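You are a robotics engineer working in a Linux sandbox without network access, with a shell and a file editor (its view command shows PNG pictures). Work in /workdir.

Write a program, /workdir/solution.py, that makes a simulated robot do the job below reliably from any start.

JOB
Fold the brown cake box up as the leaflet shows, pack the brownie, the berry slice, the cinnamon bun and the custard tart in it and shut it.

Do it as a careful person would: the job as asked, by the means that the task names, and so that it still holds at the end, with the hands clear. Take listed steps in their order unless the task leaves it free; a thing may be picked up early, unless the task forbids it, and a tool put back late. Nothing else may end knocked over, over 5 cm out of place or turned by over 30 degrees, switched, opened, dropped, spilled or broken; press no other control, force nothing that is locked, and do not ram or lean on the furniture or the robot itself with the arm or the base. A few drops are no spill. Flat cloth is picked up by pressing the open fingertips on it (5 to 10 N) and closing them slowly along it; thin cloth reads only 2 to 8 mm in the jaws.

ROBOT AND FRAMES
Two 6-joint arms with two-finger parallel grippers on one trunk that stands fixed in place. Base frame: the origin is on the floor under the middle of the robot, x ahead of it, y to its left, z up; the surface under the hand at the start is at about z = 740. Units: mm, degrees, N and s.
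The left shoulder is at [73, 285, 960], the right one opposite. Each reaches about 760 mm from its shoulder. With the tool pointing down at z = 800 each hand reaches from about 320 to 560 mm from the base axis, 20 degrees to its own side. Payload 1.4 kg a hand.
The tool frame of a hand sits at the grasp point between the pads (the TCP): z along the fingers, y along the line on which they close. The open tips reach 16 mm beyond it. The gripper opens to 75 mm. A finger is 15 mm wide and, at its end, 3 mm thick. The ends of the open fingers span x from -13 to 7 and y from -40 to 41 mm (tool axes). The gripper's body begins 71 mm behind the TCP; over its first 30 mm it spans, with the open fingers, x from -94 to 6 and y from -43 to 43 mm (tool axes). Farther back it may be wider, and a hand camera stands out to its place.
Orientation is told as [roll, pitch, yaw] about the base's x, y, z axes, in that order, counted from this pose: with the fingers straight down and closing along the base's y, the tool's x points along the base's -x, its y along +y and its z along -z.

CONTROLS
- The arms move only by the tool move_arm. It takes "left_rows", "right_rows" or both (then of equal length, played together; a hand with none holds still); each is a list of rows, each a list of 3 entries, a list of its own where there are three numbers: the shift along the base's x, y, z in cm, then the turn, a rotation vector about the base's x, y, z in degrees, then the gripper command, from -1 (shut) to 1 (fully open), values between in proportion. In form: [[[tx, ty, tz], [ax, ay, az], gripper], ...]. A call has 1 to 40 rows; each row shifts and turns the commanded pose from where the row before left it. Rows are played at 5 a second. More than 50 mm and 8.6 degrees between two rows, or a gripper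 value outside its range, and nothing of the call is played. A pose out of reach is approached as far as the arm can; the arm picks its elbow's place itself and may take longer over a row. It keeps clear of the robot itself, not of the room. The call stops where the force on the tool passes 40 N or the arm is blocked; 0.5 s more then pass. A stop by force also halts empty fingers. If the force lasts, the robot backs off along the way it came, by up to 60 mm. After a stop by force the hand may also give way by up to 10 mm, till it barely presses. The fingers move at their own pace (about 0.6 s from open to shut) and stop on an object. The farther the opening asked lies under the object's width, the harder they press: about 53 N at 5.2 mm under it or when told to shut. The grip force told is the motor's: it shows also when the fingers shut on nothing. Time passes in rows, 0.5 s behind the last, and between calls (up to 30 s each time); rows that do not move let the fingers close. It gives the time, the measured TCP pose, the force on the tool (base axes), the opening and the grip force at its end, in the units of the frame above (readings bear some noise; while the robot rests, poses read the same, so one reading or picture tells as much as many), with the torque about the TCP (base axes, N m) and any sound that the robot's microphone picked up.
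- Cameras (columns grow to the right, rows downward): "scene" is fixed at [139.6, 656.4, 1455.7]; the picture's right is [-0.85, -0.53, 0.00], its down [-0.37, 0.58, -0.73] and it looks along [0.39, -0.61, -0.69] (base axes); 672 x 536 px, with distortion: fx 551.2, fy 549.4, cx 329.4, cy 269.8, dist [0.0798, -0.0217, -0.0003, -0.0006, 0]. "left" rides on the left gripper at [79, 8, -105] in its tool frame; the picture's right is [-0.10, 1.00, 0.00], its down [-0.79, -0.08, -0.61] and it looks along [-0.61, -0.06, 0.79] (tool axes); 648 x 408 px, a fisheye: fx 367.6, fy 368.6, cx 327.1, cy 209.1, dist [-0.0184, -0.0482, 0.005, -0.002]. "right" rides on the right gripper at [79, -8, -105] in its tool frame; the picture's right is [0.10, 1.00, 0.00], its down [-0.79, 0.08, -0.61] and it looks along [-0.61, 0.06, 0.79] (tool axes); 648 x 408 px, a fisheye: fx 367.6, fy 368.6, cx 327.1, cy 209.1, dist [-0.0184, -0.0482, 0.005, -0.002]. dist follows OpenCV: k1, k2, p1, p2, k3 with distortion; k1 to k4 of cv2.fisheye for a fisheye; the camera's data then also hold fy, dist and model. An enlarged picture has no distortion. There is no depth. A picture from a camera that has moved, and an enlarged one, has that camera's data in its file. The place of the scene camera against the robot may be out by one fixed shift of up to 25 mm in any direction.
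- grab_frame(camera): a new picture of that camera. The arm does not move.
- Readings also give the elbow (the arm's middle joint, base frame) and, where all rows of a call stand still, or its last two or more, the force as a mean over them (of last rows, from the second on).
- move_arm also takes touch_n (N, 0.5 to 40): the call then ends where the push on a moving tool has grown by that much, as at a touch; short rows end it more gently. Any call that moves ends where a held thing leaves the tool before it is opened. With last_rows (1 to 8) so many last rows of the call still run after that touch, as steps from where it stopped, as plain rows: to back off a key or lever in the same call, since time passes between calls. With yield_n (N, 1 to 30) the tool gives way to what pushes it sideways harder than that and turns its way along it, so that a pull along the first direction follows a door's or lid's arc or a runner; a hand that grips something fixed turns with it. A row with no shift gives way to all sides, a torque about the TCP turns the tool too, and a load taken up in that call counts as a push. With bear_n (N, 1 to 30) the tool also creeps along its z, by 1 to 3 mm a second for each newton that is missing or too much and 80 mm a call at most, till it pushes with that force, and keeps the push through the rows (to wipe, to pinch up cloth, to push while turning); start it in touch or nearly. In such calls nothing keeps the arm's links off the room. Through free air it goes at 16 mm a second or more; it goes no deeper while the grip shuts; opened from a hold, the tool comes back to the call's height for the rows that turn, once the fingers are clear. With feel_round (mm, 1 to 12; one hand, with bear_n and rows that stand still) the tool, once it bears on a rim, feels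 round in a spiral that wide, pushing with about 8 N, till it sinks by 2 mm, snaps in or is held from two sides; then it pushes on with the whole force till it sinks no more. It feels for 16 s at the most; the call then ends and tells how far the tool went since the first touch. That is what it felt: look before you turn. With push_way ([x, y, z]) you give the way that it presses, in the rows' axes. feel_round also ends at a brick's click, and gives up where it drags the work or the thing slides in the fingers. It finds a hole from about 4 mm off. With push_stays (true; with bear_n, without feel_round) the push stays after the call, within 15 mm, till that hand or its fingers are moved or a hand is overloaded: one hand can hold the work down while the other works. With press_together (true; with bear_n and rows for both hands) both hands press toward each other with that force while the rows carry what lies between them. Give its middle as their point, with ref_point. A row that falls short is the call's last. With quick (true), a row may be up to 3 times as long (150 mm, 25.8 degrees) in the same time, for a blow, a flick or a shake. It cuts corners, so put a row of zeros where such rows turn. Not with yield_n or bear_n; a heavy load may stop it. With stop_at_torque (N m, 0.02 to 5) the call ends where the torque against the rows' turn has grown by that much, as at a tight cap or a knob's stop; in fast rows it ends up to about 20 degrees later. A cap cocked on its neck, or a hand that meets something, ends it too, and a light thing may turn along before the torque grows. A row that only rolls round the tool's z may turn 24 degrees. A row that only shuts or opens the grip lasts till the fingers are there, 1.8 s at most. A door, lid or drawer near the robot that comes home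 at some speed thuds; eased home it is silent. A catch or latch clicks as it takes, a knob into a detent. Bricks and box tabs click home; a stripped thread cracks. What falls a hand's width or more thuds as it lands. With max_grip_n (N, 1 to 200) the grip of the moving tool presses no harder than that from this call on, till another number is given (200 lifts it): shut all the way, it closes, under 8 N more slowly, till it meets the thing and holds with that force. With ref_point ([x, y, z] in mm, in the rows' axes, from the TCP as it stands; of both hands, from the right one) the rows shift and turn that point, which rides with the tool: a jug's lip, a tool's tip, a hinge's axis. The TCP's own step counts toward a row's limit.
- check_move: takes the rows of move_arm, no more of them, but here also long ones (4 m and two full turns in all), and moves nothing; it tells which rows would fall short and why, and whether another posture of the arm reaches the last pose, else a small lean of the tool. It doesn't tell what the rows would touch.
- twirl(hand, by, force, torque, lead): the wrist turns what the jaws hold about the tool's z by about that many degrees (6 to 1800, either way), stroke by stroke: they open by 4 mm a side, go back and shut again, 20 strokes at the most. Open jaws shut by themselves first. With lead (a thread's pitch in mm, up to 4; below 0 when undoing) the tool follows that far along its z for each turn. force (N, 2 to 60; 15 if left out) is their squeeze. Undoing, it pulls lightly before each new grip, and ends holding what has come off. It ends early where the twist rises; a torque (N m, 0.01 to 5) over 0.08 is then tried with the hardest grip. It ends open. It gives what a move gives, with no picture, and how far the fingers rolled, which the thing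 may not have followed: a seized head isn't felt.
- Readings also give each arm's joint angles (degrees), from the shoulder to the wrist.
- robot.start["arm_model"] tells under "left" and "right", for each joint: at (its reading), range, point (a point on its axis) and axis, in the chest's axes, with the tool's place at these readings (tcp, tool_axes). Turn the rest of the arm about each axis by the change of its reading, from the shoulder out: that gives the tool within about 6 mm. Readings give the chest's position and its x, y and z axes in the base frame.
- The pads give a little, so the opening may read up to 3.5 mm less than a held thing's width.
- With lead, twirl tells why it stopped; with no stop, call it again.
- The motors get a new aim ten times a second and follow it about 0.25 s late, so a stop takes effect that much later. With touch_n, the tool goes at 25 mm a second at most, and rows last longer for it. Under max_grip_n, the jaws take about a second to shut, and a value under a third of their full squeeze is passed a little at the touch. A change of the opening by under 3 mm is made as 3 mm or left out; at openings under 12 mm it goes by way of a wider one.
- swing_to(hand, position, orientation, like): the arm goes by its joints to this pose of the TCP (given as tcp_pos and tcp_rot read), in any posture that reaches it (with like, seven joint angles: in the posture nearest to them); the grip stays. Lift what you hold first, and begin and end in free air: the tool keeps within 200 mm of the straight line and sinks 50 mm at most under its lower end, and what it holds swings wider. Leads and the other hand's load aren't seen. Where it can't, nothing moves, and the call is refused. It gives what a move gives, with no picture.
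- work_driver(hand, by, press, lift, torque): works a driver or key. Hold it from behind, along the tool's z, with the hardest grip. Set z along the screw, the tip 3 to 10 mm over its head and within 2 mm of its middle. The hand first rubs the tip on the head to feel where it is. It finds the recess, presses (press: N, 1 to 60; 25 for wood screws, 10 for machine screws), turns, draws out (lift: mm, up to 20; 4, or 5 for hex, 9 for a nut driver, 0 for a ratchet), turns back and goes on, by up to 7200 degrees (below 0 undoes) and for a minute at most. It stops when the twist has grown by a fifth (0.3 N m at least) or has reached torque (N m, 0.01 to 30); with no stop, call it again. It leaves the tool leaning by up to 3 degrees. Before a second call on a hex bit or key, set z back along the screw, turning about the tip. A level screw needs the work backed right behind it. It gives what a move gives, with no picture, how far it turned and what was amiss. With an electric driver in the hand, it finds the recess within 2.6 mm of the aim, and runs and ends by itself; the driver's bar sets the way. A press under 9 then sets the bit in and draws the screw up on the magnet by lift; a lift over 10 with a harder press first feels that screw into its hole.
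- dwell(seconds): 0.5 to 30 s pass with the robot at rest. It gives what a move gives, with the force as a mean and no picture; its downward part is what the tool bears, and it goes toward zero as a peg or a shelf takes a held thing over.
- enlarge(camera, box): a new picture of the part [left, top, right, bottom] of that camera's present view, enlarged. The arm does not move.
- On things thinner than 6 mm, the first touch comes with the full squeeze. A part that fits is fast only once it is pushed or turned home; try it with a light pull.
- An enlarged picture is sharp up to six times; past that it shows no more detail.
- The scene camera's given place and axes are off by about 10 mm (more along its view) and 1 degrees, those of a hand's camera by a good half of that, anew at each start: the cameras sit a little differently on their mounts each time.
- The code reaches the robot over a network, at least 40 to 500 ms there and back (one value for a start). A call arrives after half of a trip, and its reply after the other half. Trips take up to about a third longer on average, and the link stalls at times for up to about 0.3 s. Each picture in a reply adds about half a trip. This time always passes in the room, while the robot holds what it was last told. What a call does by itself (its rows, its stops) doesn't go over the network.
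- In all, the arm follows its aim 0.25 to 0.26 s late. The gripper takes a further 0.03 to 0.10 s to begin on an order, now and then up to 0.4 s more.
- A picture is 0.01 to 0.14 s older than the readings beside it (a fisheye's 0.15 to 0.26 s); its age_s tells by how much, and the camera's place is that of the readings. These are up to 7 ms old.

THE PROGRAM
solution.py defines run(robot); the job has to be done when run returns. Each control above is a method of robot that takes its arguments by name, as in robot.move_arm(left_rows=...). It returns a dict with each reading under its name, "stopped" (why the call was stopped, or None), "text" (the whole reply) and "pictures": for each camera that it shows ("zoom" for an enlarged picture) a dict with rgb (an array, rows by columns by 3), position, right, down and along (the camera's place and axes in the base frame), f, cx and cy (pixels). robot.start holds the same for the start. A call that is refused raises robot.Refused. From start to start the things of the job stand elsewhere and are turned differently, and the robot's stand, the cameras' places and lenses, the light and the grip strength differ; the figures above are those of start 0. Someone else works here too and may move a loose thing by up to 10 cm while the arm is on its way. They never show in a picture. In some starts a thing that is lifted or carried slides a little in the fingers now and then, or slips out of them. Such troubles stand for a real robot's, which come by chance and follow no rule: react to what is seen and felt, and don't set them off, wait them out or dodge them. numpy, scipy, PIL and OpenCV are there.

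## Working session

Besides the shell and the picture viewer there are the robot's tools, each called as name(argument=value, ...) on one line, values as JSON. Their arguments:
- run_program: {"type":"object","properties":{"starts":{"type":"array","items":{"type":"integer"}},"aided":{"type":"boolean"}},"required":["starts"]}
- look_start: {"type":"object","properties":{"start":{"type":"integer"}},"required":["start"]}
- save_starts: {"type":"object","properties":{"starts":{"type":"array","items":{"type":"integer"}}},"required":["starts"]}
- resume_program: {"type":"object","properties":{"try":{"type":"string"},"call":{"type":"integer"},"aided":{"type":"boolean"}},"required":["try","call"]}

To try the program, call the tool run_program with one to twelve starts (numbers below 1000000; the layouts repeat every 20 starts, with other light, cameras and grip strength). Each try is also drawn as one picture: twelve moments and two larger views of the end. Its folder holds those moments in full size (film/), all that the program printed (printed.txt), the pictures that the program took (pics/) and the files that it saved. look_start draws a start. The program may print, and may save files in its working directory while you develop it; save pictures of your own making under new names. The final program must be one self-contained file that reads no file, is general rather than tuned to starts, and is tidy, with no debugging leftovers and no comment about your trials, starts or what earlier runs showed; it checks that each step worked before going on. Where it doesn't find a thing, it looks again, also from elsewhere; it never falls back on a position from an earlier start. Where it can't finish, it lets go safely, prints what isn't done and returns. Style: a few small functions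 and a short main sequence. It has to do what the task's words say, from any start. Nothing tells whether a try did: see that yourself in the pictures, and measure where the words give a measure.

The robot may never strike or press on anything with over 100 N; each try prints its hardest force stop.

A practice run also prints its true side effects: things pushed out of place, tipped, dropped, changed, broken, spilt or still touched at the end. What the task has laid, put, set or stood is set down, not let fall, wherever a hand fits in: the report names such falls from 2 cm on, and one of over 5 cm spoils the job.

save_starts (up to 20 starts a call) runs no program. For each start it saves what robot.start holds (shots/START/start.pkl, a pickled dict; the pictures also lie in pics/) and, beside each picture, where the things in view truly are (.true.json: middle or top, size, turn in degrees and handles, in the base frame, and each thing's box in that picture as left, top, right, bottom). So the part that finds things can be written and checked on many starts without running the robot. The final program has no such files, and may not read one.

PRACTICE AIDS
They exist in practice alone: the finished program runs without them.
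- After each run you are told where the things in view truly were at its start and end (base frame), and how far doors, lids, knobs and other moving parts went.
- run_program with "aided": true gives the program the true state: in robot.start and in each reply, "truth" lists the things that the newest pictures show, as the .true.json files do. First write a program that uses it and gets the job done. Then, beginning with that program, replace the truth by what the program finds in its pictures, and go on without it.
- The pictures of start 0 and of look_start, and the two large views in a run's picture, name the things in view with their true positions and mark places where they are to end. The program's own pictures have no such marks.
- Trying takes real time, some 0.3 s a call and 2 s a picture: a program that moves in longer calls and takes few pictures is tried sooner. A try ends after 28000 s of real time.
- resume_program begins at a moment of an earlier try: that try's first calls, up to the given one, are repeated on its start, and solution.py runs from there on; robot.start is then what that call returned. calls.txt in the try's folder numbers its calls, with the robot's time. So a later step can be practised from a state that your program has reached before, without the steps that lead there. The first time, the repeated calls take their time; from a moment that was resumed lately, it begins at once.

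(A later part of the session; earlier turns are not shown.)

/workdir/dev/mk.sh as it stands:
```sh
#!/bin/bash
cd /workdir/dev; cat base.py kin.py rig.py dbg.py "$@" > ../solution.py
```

run_program(starts=[66,71,75,91,202], aided=true)

```text
start 66: the program ran to its end; ended at 1501 s after 735 calls; force stops 0; side effects: none; picture: runs/089_start66/film.png
truly, at the start (base frame, mm): brown cake box middle [374.0, 293.0, 741.0], turned -22.0 degrees; brownie middle [354.0, -113.0, 759.0], turned 72.0 degrees; brown cake box inside top [375.0, 295.0, 743.0], turned -22.0 degrees; berry slice middle [384.0, -29.0, 759.0], turned 66.0 degrees; cinnamon bun middle [442.0, -145.0, 761.0], turned 89.0 degrees; custard tart middle [471.0, -62.0, 759.0], turned 69.0 degrees; brown cake box wall top middle [319.0, 158.0, 741.0], turned to -0.0 degrees (shut 90.0, open 0.0); brown cake box inner wall middle [309.0, 132.0, 741.0], turned to 0.0 degrees (shut 90.0, open 0.0); brown cake box front wall middle [330.0, 185.0, 741.0], turned to -0.0 degrees (shut 90.0, open 0.0); brown cake box left front ear middle [226.0, 227.0, 741.0], turned to -0.0 degrees (shut 90.0, open 0.0); brown cake box right front ear middle [434.0, 142.0, 741.0], turned to -0.0 degrees (shut 90.0, open 0.0); brown cake box left side middle [270.0, 336.0, 741.0], turned to 0.0 degrees (shut 90.0, open 0.0); brown cake box right side middle [478.0, 251.0, 741.0], turned to 0.0 degrees (shut 90.0, open 0.0); brown cake box back wall middle [418.0, 402.0, 741.0], turned to -0.0 degrees (shut 90.0, open 0.0); serving slate middle [413.0, -87.0, 744.0], turned 69.0 degrees; brown cake box left back ear middle [314.0, 444.0, 741.0], turned to 0.0 degrees (shut 90.0, open 0.0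)
truly, at the end (base frame, mm): brown cake box middle [366.0, 240.0, 741.0], turned 12.0 degrees; brownie middle [354.0, -113.0, 759.0], turned 72.0 degrees; brown cake box inside top [366.0, 242.0, 743.0], turned 12.0 degrees; berry slice middle [384.0, -29.0, 759.0], turned 66.0 degrees; cinnamon bun middle [442.0, -145.0, 761.0], turned 89.0 degrees; custard tart middle [471.0, -62.0, 759.0], turned 69.0 degrees; brown cake box left back ear middle [281.0, 315.0, 775.0], turned to 85.4 degrees (shut 90.0, open 0.0); brown cake box right back ear middle [405.0, 339.0, 768.0], turned to 89.6 degrees (shut 90.0, open 0.0); brown cake box back wall middle [342.0, 355.0, 742.0], turned to 0.5 degrees (shut 90.0, open 0.0); brown cake box right side middle [452.0, 259.0, 767.0], turned to 87.6 degrees (shut 90.0, open 0.0); brown cake box left side middle [274.0, 221.0, 766.0], turned to 71.7 degrees (shut 90.0, open 0.0); brown cake box lid middle [318.0, 465.0, 742.0], turned to -0.7 degrees (shut 90.0, open 0.0); brown cake box inner wall middle [389.0, 132.0, 807.0], turned to 68.8 degrees (shut 90.0, open 0.0); brown cake box left lid wing middle [218.0, 447.0, 742.0], turned to 1.4 degrees (shut 90.0, open 0.0); brown cake box left front ear middle [320.0, 139.0, 775.0], turned to 86.9 degrees (shut 90.0, open 0.0); brown cake box right lid wing middle [417.0, 489.0, 742.0], turned to 0.4 degrees (shut 90.0, open 0.0)
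truly, parts that move: brown cake box wall top turns from 90 (shut) to 0 (open) degrees: -0 at the start, -7 to 97.7 on the way, 9.1 at the end; brown cake box inner wall turns from 90 (shut) to 0 (open) degrees: 0 at the start, 0 to 116.2 on the way, 68.8 at the end; brown cake box front wall turns from 90 (shut) to 0 (open) degrees: -0 at the start, -0 to 90.7 on the way, 51.3 at the end; brown cake box left front ear turns from 90 (shut) to 0 (open) degrees: -0 at the start, -0 to 163.9 on the way, 86.9 at the end; brown cake box right front ear turns from 90 (shut) to 0 (open) degrees: -0 at the start, -23.6 to 163.9 on the way, 86.2 at the end; brown cake box left side turns from 90 (shut) to 0 (open) degrees: 0 at the start, 0 to 125.5 on the way, 71.7 at the end; brown cake box right side turns from 90 (shut) to 0 (open) degrees: 0 at the start, 0 to 148.7 on the way, 87.6 at the end; brown cake box back wall turns from 90 (shut) to 0 (open) degrees: -0 at the start, -1.4 to 15.9 on the way, 0.5 at the end
a 0s b 668s c 858s | 3 retries CRASH Trouble('could not fold the front wall') [('raise_front', 1479), ('until', 1093)] T[366 240 741 12.0 ]

start 71: the program ran to its end; ended at 1544 s after 892 calls; force stops 1, the hardest at 45 N; side effects: none; picture: runs/089_start71/film.png
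truly, at the start (base frame, mm): brown cake box middle [282.0, 141.0, 741.0], turned -10.0 degrees; brownie middle [297.0, -278.0, 759.0], turned 138.0 degrees; brown cake box inside top [282.0, 143.0, 743.0], turned -10.0 degrees; berry slice middle [234.0, -215.0, 759.0], turned 132.0 degrees; cinnamon bun middle [363.0, -211.0, 761.0], turned 155.0 degrees; custard tart middle [300.0, -150.0, 759.0], turned 135.0 degrees; brown cake box front wall middle [261.0, 25.0, 741.0], turned to -0.0 degrees (shut 90.0, open 0.0); brown cake box wall top middle [256.0, -3.0, 741.0], turned to -0.0 degrees (shut 90.0, open 0.0); brown cake box inner wall middle [251.0, -31.0, 741.0], turned to 0.0 degrees (shut 90.0, open 0.0); brown cake box right front ear middle [372.0, 6.0, 741.0], turned to -0.0 degrees (shut 90.0, open 0.0); brown cake box left front ear middle [151.0, 45.0, 741.0], turned to -0.0 degrees (shut 90.0, open 0.0); serving slate middle [298.0, -213.0, 744.0], turned 135.0 degrees; brown cake box right side middle [392.0, 121.0, 741.0], turned to 0.0 degrees (shut 90.0, open 0.0); brown cake box left side middle [171.0, 161.0, 741.0], turned to 0.0 degrees (shut 90.0, open 0.0); brown cake box back wall middle [302.0, 256.0, 741.0], turned to -0.0 degrees (shut 90.0, open 0.0); brown cake box right back ear middle [413.0, 236.0, 741.0], turned to 0.0 degrees (shut 90.0, open 0.0)
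truly, at the end (base frame, mm): brown cake box middle [398.0, 140.0, 741.0], turned 10.0 degrees; brownie middle [297.0, -278.0, 759.0], turned 138.0 degrees; brown cake box inside top [397.0, 142.0, 743.0], turned 10.0 degrees; berry slice middle [234.0, -215.0, 759.0], turned 132.0 degrees; cinnamon bun middle [363.0, -211.0, 761.0], turned 155.0 degrees; custard tart middle [300.0, -150.0, 759.0], turned 135.0 degrees; brown cake box left back ear middle [314.0, 222.0, 774.0], turned to 75.2 degrees (shut 90.0, open 0.0); brown cake box right back ear middle [441.0, 238.0, 768.0], turned to 88.8 degrees (shut 90.0, open 0.0); brown cake box back wall middle [378.0, 255.0, 742.0], turned to 0.9 degrees (shut 90.0, open 0.0); brown cake box left side middle [304.0, 124.0, 766.0], turned to 71.7 degrees (shut 90.0, open 0.0); brown cake box right side middle [484.0, 155.0, 767.0], turned to 87.5 degrees (shut 90.0, open 0.0); brown cake box lid middle [358.0, 366.0, 742.0], turned to -1.2 degrees (shut 90.0, open 0.0); brown cake box inner wall middle [416.0, 36.0, 797.0], turned to 85.1 degrees (shut 90.0, open 0.0); brown cake box left lid wing middle [257.0, 352.0, 742.0], turned to 1.3 degrees (shut 90.0, open 0.0); brown cake box left front ear middle [347.0, 40.0, 775.0], turned to 86.6 degrees (shut 90.0, open 0.0); brown cake box right lid wing middle [458.0, 387.0, 742.0], turned to 0.3 degrees (shut 90.0, open 0.0)
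truly, parts that move: brown cake box front wall turns from 90 (shut) to 0 (open) degrees: -0 at the start, -0 to 90.7 on the way, 47.8 at the end; brown cake box wall top turns from 90 (shut) to 0 (open) degrees: -0 at the start, -9.1 to 98.3 on the way, 20.8 at the end; brown cake box inner wall turns from 90 (shut) to 0 (open) degrees: 0 at the start, 0 to 141.6 on the way, 85.1 at the end; brown cake box right front ear turns from 90 (shut) to 0 (open) degrees: -0 at the start, -24.6 to 161.9 on the way, 85.1 at the end; brown cake box left front ear turns from 90 (shut) to 0 (open) degrees: -0 at the start, -0 to 163.8 on the way, 86.6 at the end; brown cake box right side turns from 90 (shut) to 0 (open) degrees: 0 at the start, 0 to 148.9 on the way, 87.5 at the end; brown cake box left side turns from 90 (shut) to 0 (open) degrees: 0 at the start, 0 to 127.4 on the way, 71.7 at the end; brown cake box back wall turns from 90 (shut) to 0 (open) degrees: -0 at the start, -1.3 to 17.1 on the way, 0.9 at the end
a 0s b 455s c 652s | 2 retries CRASH Trouble('could not fold the front wall') [('raise_front', 1479), ('until', 1093)] T[398 140 741 10.0 rim=21 inner=85 side-=72]

start 75: the program ran to its end; ended at 1068 s after 664 calls; force stops 1, the hardest at 42 N; side effects: none; picture: runs/089_start75/film.png
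truly, at the start (base frame, mm): brown cake box middle [407.0, 178.0, 741.0], turned 9.0 degrees; brownie middle [573.0, -217.0, 759.0], turned 178.0 degrees; brown cake box inside top [407.0, 180.0, 743.0], turned 9.0 degrees; berry slice middle [484.0, -211.0, 759.0], turned 172.0 degrees; cinnamon bun middle [579.0, -124.0, 761.0], turned -165.0 degrees; custard tart middle [491.0, -119.0, 759.0], turned 175.0 degrees; brown cake box left side middle [297.0, 161.0, 741.0], turned to 0.0 degrees (shut 90.0, open 0.0); brown cake box left front ear middle [315.0, 45.0, 741.0], turned to -0.0 degrees (shut 90.0, open 0.0); brown cake box left back ear middle [279.0, 276.0, 741.0], turned to 0.0 degrees (shut 90.0, open 0.0); brown cake box front wall middle [425.0, 62.0, 741.0], turned to -0.0 degrees (shut 90.0, open 0.0); brown cake box wall top middle [430.0, 34.0, 741.0], turned to -0.0 degrees (shut 90.0, open 0.0); brown cake box inner wall middle [434.0, 6.0, 741.0], turned to 0.0 degrees (shut 90.0, open 0.0); brown cake box back wall middle [389.0, 294.0, 741.0], turned to -0.0 degrees (shut 90.0, open 0.0); brown cake box right side middle [518.0, 196.0, 741.0], turned to 0.0 degrees (shut 90.0, open 0.0); brown cake box right front ear middle [536.0, 80.0, 741.0], turned to -0.0 degrees (shut 90.0, open 0.0); brown cake box left lid wing middle [271.0, 392.0, 741.0], turned to 0.0 degrees (shut 90.0, open 0.0)
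truly, at the end (base frame, mm): brown cake box middle [360.0, 167.0, 742.0], turned -1.0 degrees; brownie middle [573.0, -217.0, 759.0], turned 178.0 degrees; brown cake box inside top [360.0, 169.0, 743.0], turned -1.0 degrees; berry slice middle [484.0, -211.0, 759.0], turned 172.0 degrees; cinnamon bun middle [579.0, -124.0, 761.0], turned -165.0 degrees; custard tart middle [491.0, -119.0, 759.0], turned 175.0 degrees; brown cake box left back ear middle [304.0, 256.0, 767.0], turned to 92.2 degrees (shut 90.0, open 0.0); brown cake box right back ear middle [421.0, 257.0, 768.0], turned to 83.9 degrees (shut 90.0, open 0.0); brown cake box back wall middle [363.0, 285.0, 742.0], turned to -0.0 degrees (shut 90.0, open 0.0); brown cake box left side middle [274.0, 169.0, 767.0], turned to 90.2 degrees (shut 90.0, open 0.0); brown cake box right side middle [447.0, 165.0, 767.0], turned to 88.7 degrees (shut 90.0, open 0.0); brown cake box wall top middle [358.0, 79.0, 793.0], turned to 80.7 degrees (shut 90.0, open 0.0); brown cake box lid middle [366.0, 397.0, 741.0], turned to 0.0 degrees (shut 90.0, open 0.0); brown cake box inner wall middle [358.0, 83.0, 768.0], turned to 98.4 degrees (shut 90.0, open 0.0); brown cake box left lid wing middle [264.0, 402.0, 742.0], turned to 1.4 degrees (shut 90.0, open 0.0); brown cake box right lid wing middle [468.0, 398.0, 742.0], turned to 0.1 degrees (shut 90.0, open 0.0)
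truly, parts that move: brown cake box left side turns from 90 (shut) to 0 (open) degrees: 0 at the start, 0 to 132.4 on the way, 90.2 at the end; brown cake box left front ear turns from 90 (shut) to 0 (open) degrees: -0 at the start, -0 to 162.7 on the way, 89.6 at the end; brown cake box left back ear turns from 90 (shut) to 0 (open) degrees: 0 at the start, 0 to 165.2 on the way, 92.2 at the end; brown cake box front wall turns from 90 (shut) to 0 (open) degrees: -0 at the start, -0 to 90.8 on the way, 89.5 at the end; brown cake box wall top turns from 90 (shut) to 0 (open) degrees: -0 at the start, -0 to 97.3 on the way, 80.7 at the end; brown cake box inner wall turns from 90 (shut) to 0 (open) degrees: 0 at the start, 0 to 110.3 on the way, 98.4 at the end; brown cake box back wall turns from 90 (shut) to 0 (open) degrees: -0 at the start, -1.9 to 1.7 on the way, -0 at the end; brown cake box right side turns from 90 (shut) to 0 (open) degrees: 0 at the start, 0 to 149.6 on the way, 88.7 at the end
a 0s b 378s c 577s d 1068s | 2 retries

start 91: the program ran to its end; ended at 343 s after 157 calls; force stops 5, the hardest at 44 N; side effects: none; picture: runs/089_start91/film.png
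truly, at the start (base frame, mm): brown cake box middle [282.0, 141.0, 741.0], turned -10.0 degrees; brownie middle [297.0, -278.0, 759.0], turned 138.0 degrees; brown cake box inside top [282.0, 143.0, 743.0], turned -10.0 degrees; berry slice middle [234.0, -215.0, 759.0], turned 132.0 degrees; cinnamon bun middle [363.0, -211.0, 761.0], turned 155.0 degrees; custard tart middle [300.0, -150.0, 759.0], turned 135.0 degrees; brown cake box front wall middle [261.0, 25.0, 741.0], turned to -0.0 degrees (shut 90.0, open 0.0); brown cake box wall top middle [256.0, -3.0, 741.0], turned to -0.0 degrees (shut 90.0, open 0.0); brown cake box inner wall middle [251.0, -31.0, 741.0], turned to 0.0 degrees (shut 90.0, open 0.0); brown cake box right front ear middle [372.0, 6.0, 741.0], turned to -0.0 degrees (shut 90.0, open 0.0); serving slate middle [298.0, -213.0, 744.0], turned 135.0 degrees; brown cake box left front ear middle [151.0, 45.0, 741.0], turned to -0.0 degrees (shut 90.0, open 0.0); brown cake box right side middle [392.0, 121.0, 741.0], turned to 0.0 degrees (shut 90.0, open 0.0); brown cake box left side middle [171.0, 161.0, 741.0], turned to 0.0 degrees (shut 90.0, open 0.0); brown cake box back wall middle [302.0, 256.0, 741.0], turned to -0.0 degrees (shut 90.0, open 0.0); brown cake box right back ear middle [413.0, 236.0, 741.0], turned to 0.0 degrees (shut 90.0, open 0.0)
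truly, at the end (base frame, mm): brown cake box middle [334.0, 235.0, 742.0], turned -8.0 degrees; brownie middle [297.0, -278.0, 759.0], turned 138.0 degrees; brown cake box inside top [334.0, 236.0, 743.0], turned -8.0 degrees; berry slice middle [234.0, -215.0, 759.0], turned 132.0 degrees; cinnamon bun middle [363.0, -211.0, 761.0], turned 155.0 degrees; custard tart middle [300.0, -150.0, 759.0], turned 135.0 degrees; brown cake box right back ear middle [444.0, 337.0, 765.0], turned to 0.1 degrees (shut 90.0, open 0.0); brown cake box back wall middle [350.0, 351.0, 741.0], turned to -0.0 degrees (shut 90.0, open 0.0); brown cake box right side middle [429.0, 222.0, 765.0], turned to 68.6 degrees (shut 90.0, open 0.0); brown cake box right lid wing middle [466.0, 451.0, 742.0], turned to 0.0 degrees (shut 90.0, open 0.0); brown cake box lid middle [365.0, 462.0, 741.0], turned to 0.0 degrees (shut 90.0, open 0.0); brown cake box left back ear middle [239.0, 365.0, 742.0], turned to 0.0 degrees (shut 90.0, open 0.0); brown cake box left lid wing middle [264.0, 479.0, 742.0], turned to 0.0 degrees (shut 90.0, open 0.0); brown cake box left side middle [223.0, 250.0, 742.0], turned to 0.1 degrees (shut 90.0, open 0.0); brown cake box right front ear middle [413.0, 105.0, 765.0], turned to 0.0 degrees (shut 90.0, open 0.0); brown cake box lid flap middle [379.0, 568.0, 742.0], turned to 0.0 degrees (shut 90.0, open 0.0)
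truly, parts that move: brown cake box front wall turns from 90 (shut) to 0 (open) degrees: -0 at the start, -0 to 0.1 on the way, 0.1 at the end; brown cake box wall top turns from 90 (shut) to 0 (open) degrees: -0 at the start, -0 to -0 on the way, -0 at the end; brown cake box inner wall turns from 90 (shut) to 0 (open) degrees: 0 at the start, 0 to 0 on the way, -0 at the end; brown cake box right front ear turns from 90 (shut) to 0 (open) degrees: -0 at the start, -0 to -0 on the way, 0 at the end; brown cake box left front ear turns from 90 (shut) to 0 (open) degrees: -0 at the start, -0 to -0 on the way, 0 at the end; brown cake box right side turns from 90 (shut) to 0 (open) degrees: 0 at the start, 0 to 120.3 on the way, 68.6 at the end; brown cake box left side turns from 90 (shut) to 0 (open) degrees: 0 at the start, 0 to 0.1 on the way, 0.1 at the end; brown cake box back wall turns from 90 (shut) to 0 (open) degrees: -0 at the start, -0 to -0 on the way, -0 at the end
a 0s | 5 retries CRASH Trouble('could not crease the right side wall') [('raise_sides', 1283), ('until', 1093)] T[334 235 742 -8.0 ]

start 202: the program ran to its end; ended at 1516 s after 966 calls; force stops 0; side effects: none; picture: runs/089_start202/film.png
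truly, at the start (base frame, mm): brown cake box middle [469.0, 113.0, 741.0], turned 15.0 degrees; brownie middle [667.0, -244.0, 759.0], turned 168.0 degrees; brown cake box inside top [469.0, 115.0, 743.0], turned 15.0 degrees; berry slice middle [581.0, -223.0, 759.0], turned 162.0 degrees; cinnamon bun middle [690.0, -153.0, 761.0], turned -175.0 degrees; custard tart middle [604.0, -133.0, 759.0], turned 165.0 degrees; brown cake box left side middle [361.0, 84.0, 741.0], turned to 0.0 degrees (shut 90.0, open 0.0); brown cake box left back ear middle [331.0, 196.0, 741.0], turned to 0.0 degrees (shut 90.0, open 0.0); brown cake box left front ear middle [392.0, -30.0, 741.0], turned to -0.0 degrees (shut 90.0, open 0.0); brown cake box back wall middle [439.0, 226.0, 741.0], turned to -0.0 degrees (shut 90.0, open 0.0); brown cake box front wall middle [500.0, 0.0, 741.0], turned to -0.0 degrees (shut 90.0, open 0.0); brown cake box wall top middle [508.0, -28.0, 741.0], turned to -0.0 degrees (shut 90.0, open 0.0); brown cake box left lid wing middle [310.0, 311.0, 741.0], turned to 0.0 degrees (shut 90.0, open 0.0); brown cake box inner wall middle [515.0, -55.0, 741.0], turned to 0.0 degrees (shut 90.0, open 0.0); brown cake box right side middle [578.0, 143.0, 741.0], turned to 0.0 degrees (shut 90.0, open 0.0); brown cake box lid middle [409.0, 334.0, 741.0], turned to 0.0 degrees (shut 90.0, open 0.0)
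truly, at the end (base frame, mm): brown cake box middle [434.0, 145.0, 742.0], turned 0.0 degrees; brownie middle [667.0, -244.0, 759.0], turned 168.0 degrees; brown cake box inside top [434.0, 147.0, 743.0], turned 0.0 degrees; berry slice middle [581.0, -223.0, 759.0], turned 162.0 degrees; cinnamon bun middle [690.0, -153.0, 761.0], turned -175.0 degrees; custard tart middle [604.0, -133.0, 759.0], turned 165.0 degrees; brown cake box left back ear middle [369.0, 234.0, 773.0], turned to 88.8 degrees (shut 90.0, open 0.0); brown cake box right back ear middle [493.0, 234.0, 768.0], turned to 88.8 degrees (shut 90.0, open 0.0); brown cake box back wall middle [433.0, 262.0, 742.0], turned to 0.2 degrees (shut 90.0, open 0.0); brown cake box left side middle [341.0, 145.0, 766.0], turned to 76.3 degrees (shut 90.0, open 0.0); brown cake box right side middle [522.0, 146.0, 767.0], turned to 86.9 degrees (shut 90.0, open 0.0); brown cake box lid middle [433.0, 374.0, 742.0], turned to -0.2 degrees (shut 90.0, open 0.0); brown cake box left lid wing middle [331.0, 377.0, 742.0], turned to 1.4 degrees (shut 90.0, open 0.0); brown cake box inner wall middle [434.0, 40.0, 802.0], turned to 78.1 degrees (shut 90.0, open 0.0); brown cake box left front ear middle [370.0, 57.0, 773.0], turned to 90.0 degrees (shut 90.0, open 0.0); brown cake box right lid wing middle [535.0, 378.0, 742.0], turned to 0.4 degrees (shut 90.0, open 0.0)
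truly, parts that move: brown cake box left side turns from 90 (shut) to 0 (open) degrees: 0 at the start, 0 to 135.3 on the way, 76.3 at the end; brown cake box left back ear turns from 90 (shut) to 0 (open) degrees: 0 at the start, -1.5 to 165.2 on the way, 88.8 at the end; brown cake box left front ear turns from 90 (shut) to 0 (open) degrees: -0 at the start, -1.5 to 166.7 on the way, 90 at the end; brown cake box back wall turns from 90 (shut) to 0 (open) degrees: -0 at the start, -1.9 to 15 on the way, 0.2 at the end; brown cake box front wall turns from 90 (shut) to 0 (open) degrees: -0 at the start, -0 to 90.6 on the way, 52 at the end; brown cake box wall top turns from 90 (shut) to 0 (open) degrees: -0 at the start, -6.2 to 98.1 on the way, 15.3 at the end; brown cake box left lid wing turns from 90 (shut) to 0 (open) degrees: 0 at the start, 0 to 1.4 on the way, 1.4 at the end; brown cake box inner wall turns from 90 (shut) to 0 (open) degrees: 0 at the start, 0 to 132.4 on the way, 78.1 at the end
a 0s b 420s c 651s | 1 retries CRASH Trouble('could not fold the front wall') [('raise_front', 1479), ('until', 1093)] T[434 145 742 0.0 side-=76 front=52 rim=15 inner=78]
```

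```bash
cd /workdir && ls runs | tail -20 && cat d3/all.sh d3/final.sh && wc -l d3/*.py && cat d3/e2_full.py
```

```text
086_start67
086_start68
086_start69
086_start70
086_start72
087_start62
087_start63
087_start66
087_start71
087_start73
087_start75
087_start76
087_start78
087_start87
087_start91
089_start202
089_start66
089_start71
089_start75
089_start91
#!/bin/bash
# all.sh [mark.pkl]
cd /workdir; F="carry.py sides.py flaps.py front.py lid.py $(cd d3; ls cakes.py close.py 2>/dev/null) e2.py"
if [ -n "$1" ]; then d3/mk.sh -r $1 $F; else d3/mk.sh $F; fi; python3 -m pyflakes solution.py 2>/dev/null | grep -v "redefinition\|RESUME"
#!/bin/bash
cd /workdir/d3
( cat head.txt; for m in geo arm blank eye belief rig core survey carry sides flaps front lid cakes close main; do cat $m.py; done ) | grep -v '# DEBUG$' | python3 -c "
import sys,re; print(re.sub(r'\n{4,}','\n\n\n',sys.stdin.read()).rstrip())" > /workdir/solution.py
cd /workdir; python3 d3/lint.py; wc solution.py
   100 d3/arm.py
   149 d3/belief.py
   113 d3/blank.py
   181 d3/cakes.py
    96 d3/carry.py
    89 d3/close.py
   257 d3/core.py
   112 d3/dbg.py
    15 d3/e1.py
    21 d3/e2.py
    19 d3/e2_full.py
    40 d3/e3.py
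    92 d3/eye.py
    81 d3/flaps.py
   115 d3/front.py
   110 d3/geo.py
   110 d3/lid.py
    24 d3/lint.py
    22 d3/main.py
    49 d3/off.py
   138 d3/rig.py
    50 d3/shut.py
    88 d3/sides.py
   141 d3/survey.py
  2212 total


def trial(rig):
    if stage(rig, 'a'):
        survey(rig)
        raise_sides(rig)
    if stage(rig, 'b'):
        fold_ears(rig)
    if stage(rig, 'c'):
        raise_front(rig)
    if stage(rig, 'd'):
        raise_lid(rig)
    if stage(rig, 'e'):
        fold_lid_flaps(rig)
    if stage(rig, 'f'):
        pack_cakes(rig)
    if stage(rig, 'g'):
        shut_box(rig)
    stage(rig, 'h')
```

```bash
cd /workdir && cat d3/front.py && cat d3/carry.py
```

```text
# ---------------------------------------------------------------- the front wall

ROLL = [[(30, 135, 0, 0), (100, 110, 0, -20), (128, 70, 0, -32)],
        [(116, 20, 0, -35), (96, 10, 0, -35), (82, 30, 0, -42), (58, 60, 40, -50), (28, 80, 66, -48), (0, 86, 66, -45)],
        [(-18, 82, 66, -42), (-30, 68, 59, -32), (-36, 55, 49, -20), (-35, 41, 40, -8), (-28, 29, 31, 0), (-21, 21, 22, 0)],
        [(-28, 8, 30, 3), (-7, 8, 9, -4), (-25, 110, 45, 0)]]
ROLL_PUSH = [(0, 0)] * 4 + [(-3, 0), (-4, 0), (-5, -2), (-5, -4), (-4, -5), (-2, -5), (0, -5), (0, -5)]
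ROLLED = {'front': (70, 12), 'rim': (66, 10), 'inner': (84, 14)}  # held by its tabs, or sprung open
LOCKED = {'front': (90, 6), 'rim': (82, 2), 'inner': (98, 2), **{crease: (90, 2) for s in (-1, 1) for crease in (('side', s), ('ear', s, -1))}}


def roll_over_tracks(rig):
    return stances(rig, 'right', 'front', (15, 0, 32), (15, 28), ROLL)


def hold_tracks(box, angles):
    """Holds the near side wall upright."""
    for lean, v, c in product((50, 35), (25, 0), (1, -1)):
        flared, upright = (box @ folded({('side', -1): a})['side', -1] @ tool_pose([-116, v, 1.5], rot(Z, -lean) @ X, c * Y) for a in (82, 91))
        yield (lean, v, c), [[(above(flared, 70), 66), (flared, 66)], [(upright, 0)]]


def front_plan(rig, box=None):
    return roomiest_pair(choices(rig, 'left', hold_tracks, family(('side', -1)), box), choices(rig, 'right', roll_over_tracks(rig), PANELS, box))


def sight(rig, hand, tracks, key):
    """Comes along the first part of a track, looking at each of its stops."""
    for i in range(1, len(approach(rig, hand, tracks, key)[0])):
        follow(rig, hand, [dict(tracks(rig.belief.box(), rig.belief.angles()))[key][0][i]], step=25)
        rig.look(hand, spans=(0,))


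def close_wall(hand):
    """The fingers reach down on both sides of the front wall and close its two layers. Gives their thickness."""
    hand.go(hand.stop(1.5, 20, 30, 3, 1), hand.stop(1.5, 8, 30, 3, 1, (0, -2)), step=4, turn=3)
    for width, tilt in ((24, 0), (20, -2), (16, -4), (12, -4), (8, -3), (0, 0)):
        hand.go(hand.stop(1.5, 8, max(width, 9), tilt, 1, opening=width), step=3, turn=3)
    for grip in (25, 12):
        hand.go(hand.stop(-3, hand.tip()[1] - 1, pad=0, force=(0, -grip / 2)), step=3, max_grip_n=grip, wait=3)
    print('  closed w%.1f' % hand.width(), *['%.0f' % tang(c) for c in ('front', 'rim', 'inner', ('side', 1))], tang(('side', -1)))  # DEBUG
    thickness = hand.width()
    hand.go(hand.stop(-3, 22, 45, pad=0), hand.stop(-3, 110, 45, pad=0), step=15, max_grip_n=200)
    return thickness


def seat_tabs(rig, key):
    """Feels for the front wall's rim and presses on it, here and there, till both tabs have clicked home."""
    for offset, x in ((key[0], -6), (key[0] - 30, -8.5), (key[0], -3.5)):
        if rig.clicks < 2:
            hand = Stance(rig, 'right', rig.belief.box(), 'front', offset, *key[1:])
            hand.go(hand.stop(x, 90), hand.stop(x, 66), step=15, wait=2)
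            rig.settle('right', hand.pose(x, 66))
            while hand.push()[1] > -4.5 and hand.tip()[1] > 38:
                hand.go((above(rig.command['right'], -2.5), 0))
            tell(rig, 'right', 'rim')  # DEBUG
            for push in (12, 20, 26):
                if rig.clicks < 2 and hand.tip()[1] > 38:
                    hand.go(hand.stop(*hand.tip(), force=(0, -push)), step=4)
            hand.go(hand.stop(x, 100))


def roll_over(rig, hand):
    """Lifts the front wall, rolls the inner wall over the ears and closes the two."""
    belief, before = rig.belief, rig.belief.angles()
    belief.expect_all({'front': (55, 18), 'rim': (45, 15), 'inner': (50, 20)})
    for key, push in zip(ROLL[1] + ROLL[2], ROLL_PUSH):
        hand.go(hand.stop(*key, force=push), step=10 if key[0] >= 0 else 8, turn=4)
        TRACE.append('%.0f/%.0f/%.0f' % (tang('front'), tang('rim'), tang('inner')))  # DEBUG
    print(' ', *TRACE[-8:])  # DEBUG
    if SPOIL and SPOIL.pop(): raise Trouble('spoilt on purpose')  # DEBUG
    if close_wall(hand) < 2:
        for crease in ('front', 'rim', 'inner'):
            belief.expect(crease, (before[crease] + 55) / 2, abs(before[crease] - 55) / 4 + 6)
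        raise Trouble('the right hand missed the front wall')


def lock_front(rig):
    """With the left hand holding the box, the right one rolls the front wall over, unless its tabs hold it already, and seats them."""
    belief, (left, right) = rig.belief, needs_room(front_plan(rig))
    come, hold = approach(rig, 'left', hold_tracks, left)
    follow(rig, 'left', come, step=20)
    pinch(rig, 'left')
    rig.busy.add('left')
    follow(rig, 'left', hold, -5 * Z, turn=4)
    press(rig, 'left', hold[0][0], -16 * Z)
    belief.expect(('side', -1), 90, 2)
    if belief.angles()['front'] > 80:
        belief.expect_all(ROLLED)
    try:
        sight(rig, 'right', roll_over_tracks(rig), right)
        if belief.angles()['front'] < 80:
            roll_over(rig, Stance(rig, 'right', belief.box(), 'front', *right))
        belief.expect_all(ROLLED)
        seat_tabs(rig, right)
    finally:
        belief.expect_all(LOCKED if rig.clicks else {('side', -1): (82, 7)})
    withdraw(rig, 'left')


def fold_front(rig, attempt):
    """First tips the box over its front crease, so that the front wall stands off the table."""
    flat = rig.belief.angles()['front'] < 11
    rig.clicks *= rig.belief.angles()['front'] > 80
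    if flat or front_plan(rig)[0] < 0 and attempt % 2:
        carry(rig, best_place(rig, (370, 170, 5), lambda box: front_plan(rig, box)[0]), min(44 + 4 * attempt, 52) * flat)
    else:
        lock_front(rig)


def raise_front(rig):
    until(rig, 'fold the front wall', lambda slack: rig.clicks > (slack < 6) and past(rig, 'front', 83)(), partial(fold_front, rig), 8)
SPOIL = [1]  # DEBUG


# ---------------------------------------------------------------- shifting the box

HOME = (395, 190, 0)


def tipped(box, grasp, most):
    """The part in which a hand tips the box forward, over its front crease."""
    return [(above(box, min(2, a / 5)) @ hinge([0, -91.5, 0], X, a) @ grasp, 0) for a in np.linspace(0, most, 12 if most else 1)]


def carry_tracks(goal, tip, box, angles):
    for lean, s, v, c in product((20, 30, 10, 0) if tip else (0, 20, -20), (-1, 1), (-35,) if tip else (25, -25), (-1, 1)):
        if angles['side', s] > 55:
            grasp = folded({('side', s): min(88, angles['side', s])})['side', s] @ tool_pose([s * 110, v, 1.5], rot(Z, s * lean) @ (-s * X), c * Y)
            yield (lean, s, v, c), ([(back(box @ grasp, 70), 60), (box @ grasp, 60)], [(B @ grasp, 0) for B in between(box, goal, 8)],
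                                    tipped(goal, grasp, tip), [(goal @ grasp, 40), (back(goal @ grasp, 70), 40)])


def pinch(rig, hand, force=200):
    """Shuts a hand on card."""
    rig.grip(hand, 0, max_grip_n=force, wait=3 if force > 100 else 10)
    if rig.width(hand) < 1.2:
        raise Trouble(f'the {hand} hand missed the card')


def slide(rig, hand, goal):
    """Slides the box, which that hand holds, to a new place, or as near as the arm can. Gives the hand's pose in the box's frame."""
    belief, now = rig.belief, rig.belief.box()
    grasp, far = inv(now) @ rig.tool(hand), np.linalg.norm(untwist(inv(now) @ goal))
    if not rig.play({hand: [(rig.aim(hand, B @ grasp, -1.5 * Z), 0) for B in between(now, goal, 8)]}, step=15, turn=3, wait=1):
        got = rig.tool(hand) @ inv(grasp)
        goal = pose([*got[:2, 3], goal[2, 3]], rot(Z, untwist(got)[5]))
    belief.mean[belief.at['box']] = untwist(goal)
    belief.loosen('box', np.array([1, 1, 0, 0, 0, 0.4]) * min(8, far / 4))
    if rig.last['stopped']:
        raise Trouble(f'the {hand} hand ran into something')
    return grasp


def carry(rig, goal, tip=0):
    """The left hand slides the box to a place by a side wall, and there tips it forward by that much."""
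    tracks = partial(carry_tracks, goal, tip)
    come, *_, leave = approach(rig, 'left', tracks, choose(rig, 'left', tracks, PANELS))
    follow(rig, 'left', come, step=20)
    pinch(rig, 'left')
    grasp = slide(rig, 'left', goal)
    arc, leave = tipped(rig.belief.box(), grasp, tip), [(rig.belief.box() @ inv(goal) @ T, width) for T, width in leave]
    if tip:
        rig.belief.expect('front', 0.4 * tip, 10)
        follow(rig, 'left', arc + arc[::-1], step=15, turn=5)
    rig.grip('left', 40, wait=2)
    follow(rig, 'left', leave, step=20)


def room_for(rig, hand, steps, moving, box=None):
    """The room that a hand has for all of these steps' tracks."""
    arm = balls(OTHER[hand], PARK[OTHER[hand]], 0)
    return min(roomiest(choices(rig, hand, tracks, moving, box), arm)[0] for tracks in steps)


def drag_tracks(goal, box, angles):
    for turn, lean in product(range(0, 360, 45), (0, 20)):
        way = rot(Z, turn) @ X
        grasp = tool_pose([0, 20, CARD], -Z - np.tan(np.radians(lean)) * way, way)
        yield (turn, lean), ([(above(box @ grasp, 110), 60), (box @ grasp, 60)], [(B @ grasp, 60) for B in between(box, goal, 8)], [(above(goal @ grasp, 80), 60)])


def drag(rig, goal):
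    """The left hand presses on the floor of the box and slides it to a place."""
    tracks = partial(drag_tracks, goal)
    come, way, leave = approach(rig, 'left', tracks, choose(rig, 'left', tracks))
    follow(rig, 'left', [(above(come[-1][0], 5), 60)], step=20)
    press(rig, 'left', come[-1][0], -16 * Z)
    rig.belief.mean[rig.belief.at['box']] = untwist(goal)
    rig.belief.loosen('box', [25, 25, 0, 0, 0, 6])
    for T, width in way[1:]:
        follow(rig, 'left', [(at_height(T, rig.tool('left')[2, 3]), width)], 6 * unit((T - way[0][0])[:3, 3]) - 16 * Z, step=10)
    follow(rig, 'left', leave, step=20)


def make_room(rig, steps, moving, usual=HOME):
    """Brings the box to where the left hand has room for these steps, unless it has that here."""
    belief, work = rig.belief, partial(room_for, rig, 'left', steps, moving)

    def worth(box):
        return min(work(box), standing_room(rig, box, belief.angles()) + 15, 115 - np.linalg.norm(box[:2, 3] - usual[:2]))

    if worth(belief.box()) < 15:
        move, goal = carry, best_place(rig, usual, work)
        if room_for(rig, 'left', [partial(carry_tracks, goal, 0)], PANELS) < 5:
            move, goal = drag, best_place(rig, (*usual[:2], untwist(belief.box())[5]), work, turn=0)
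        if worth(goal) > worth(belief.box()) + 4:
            move(rig, goal)
            inspect(rig)
```

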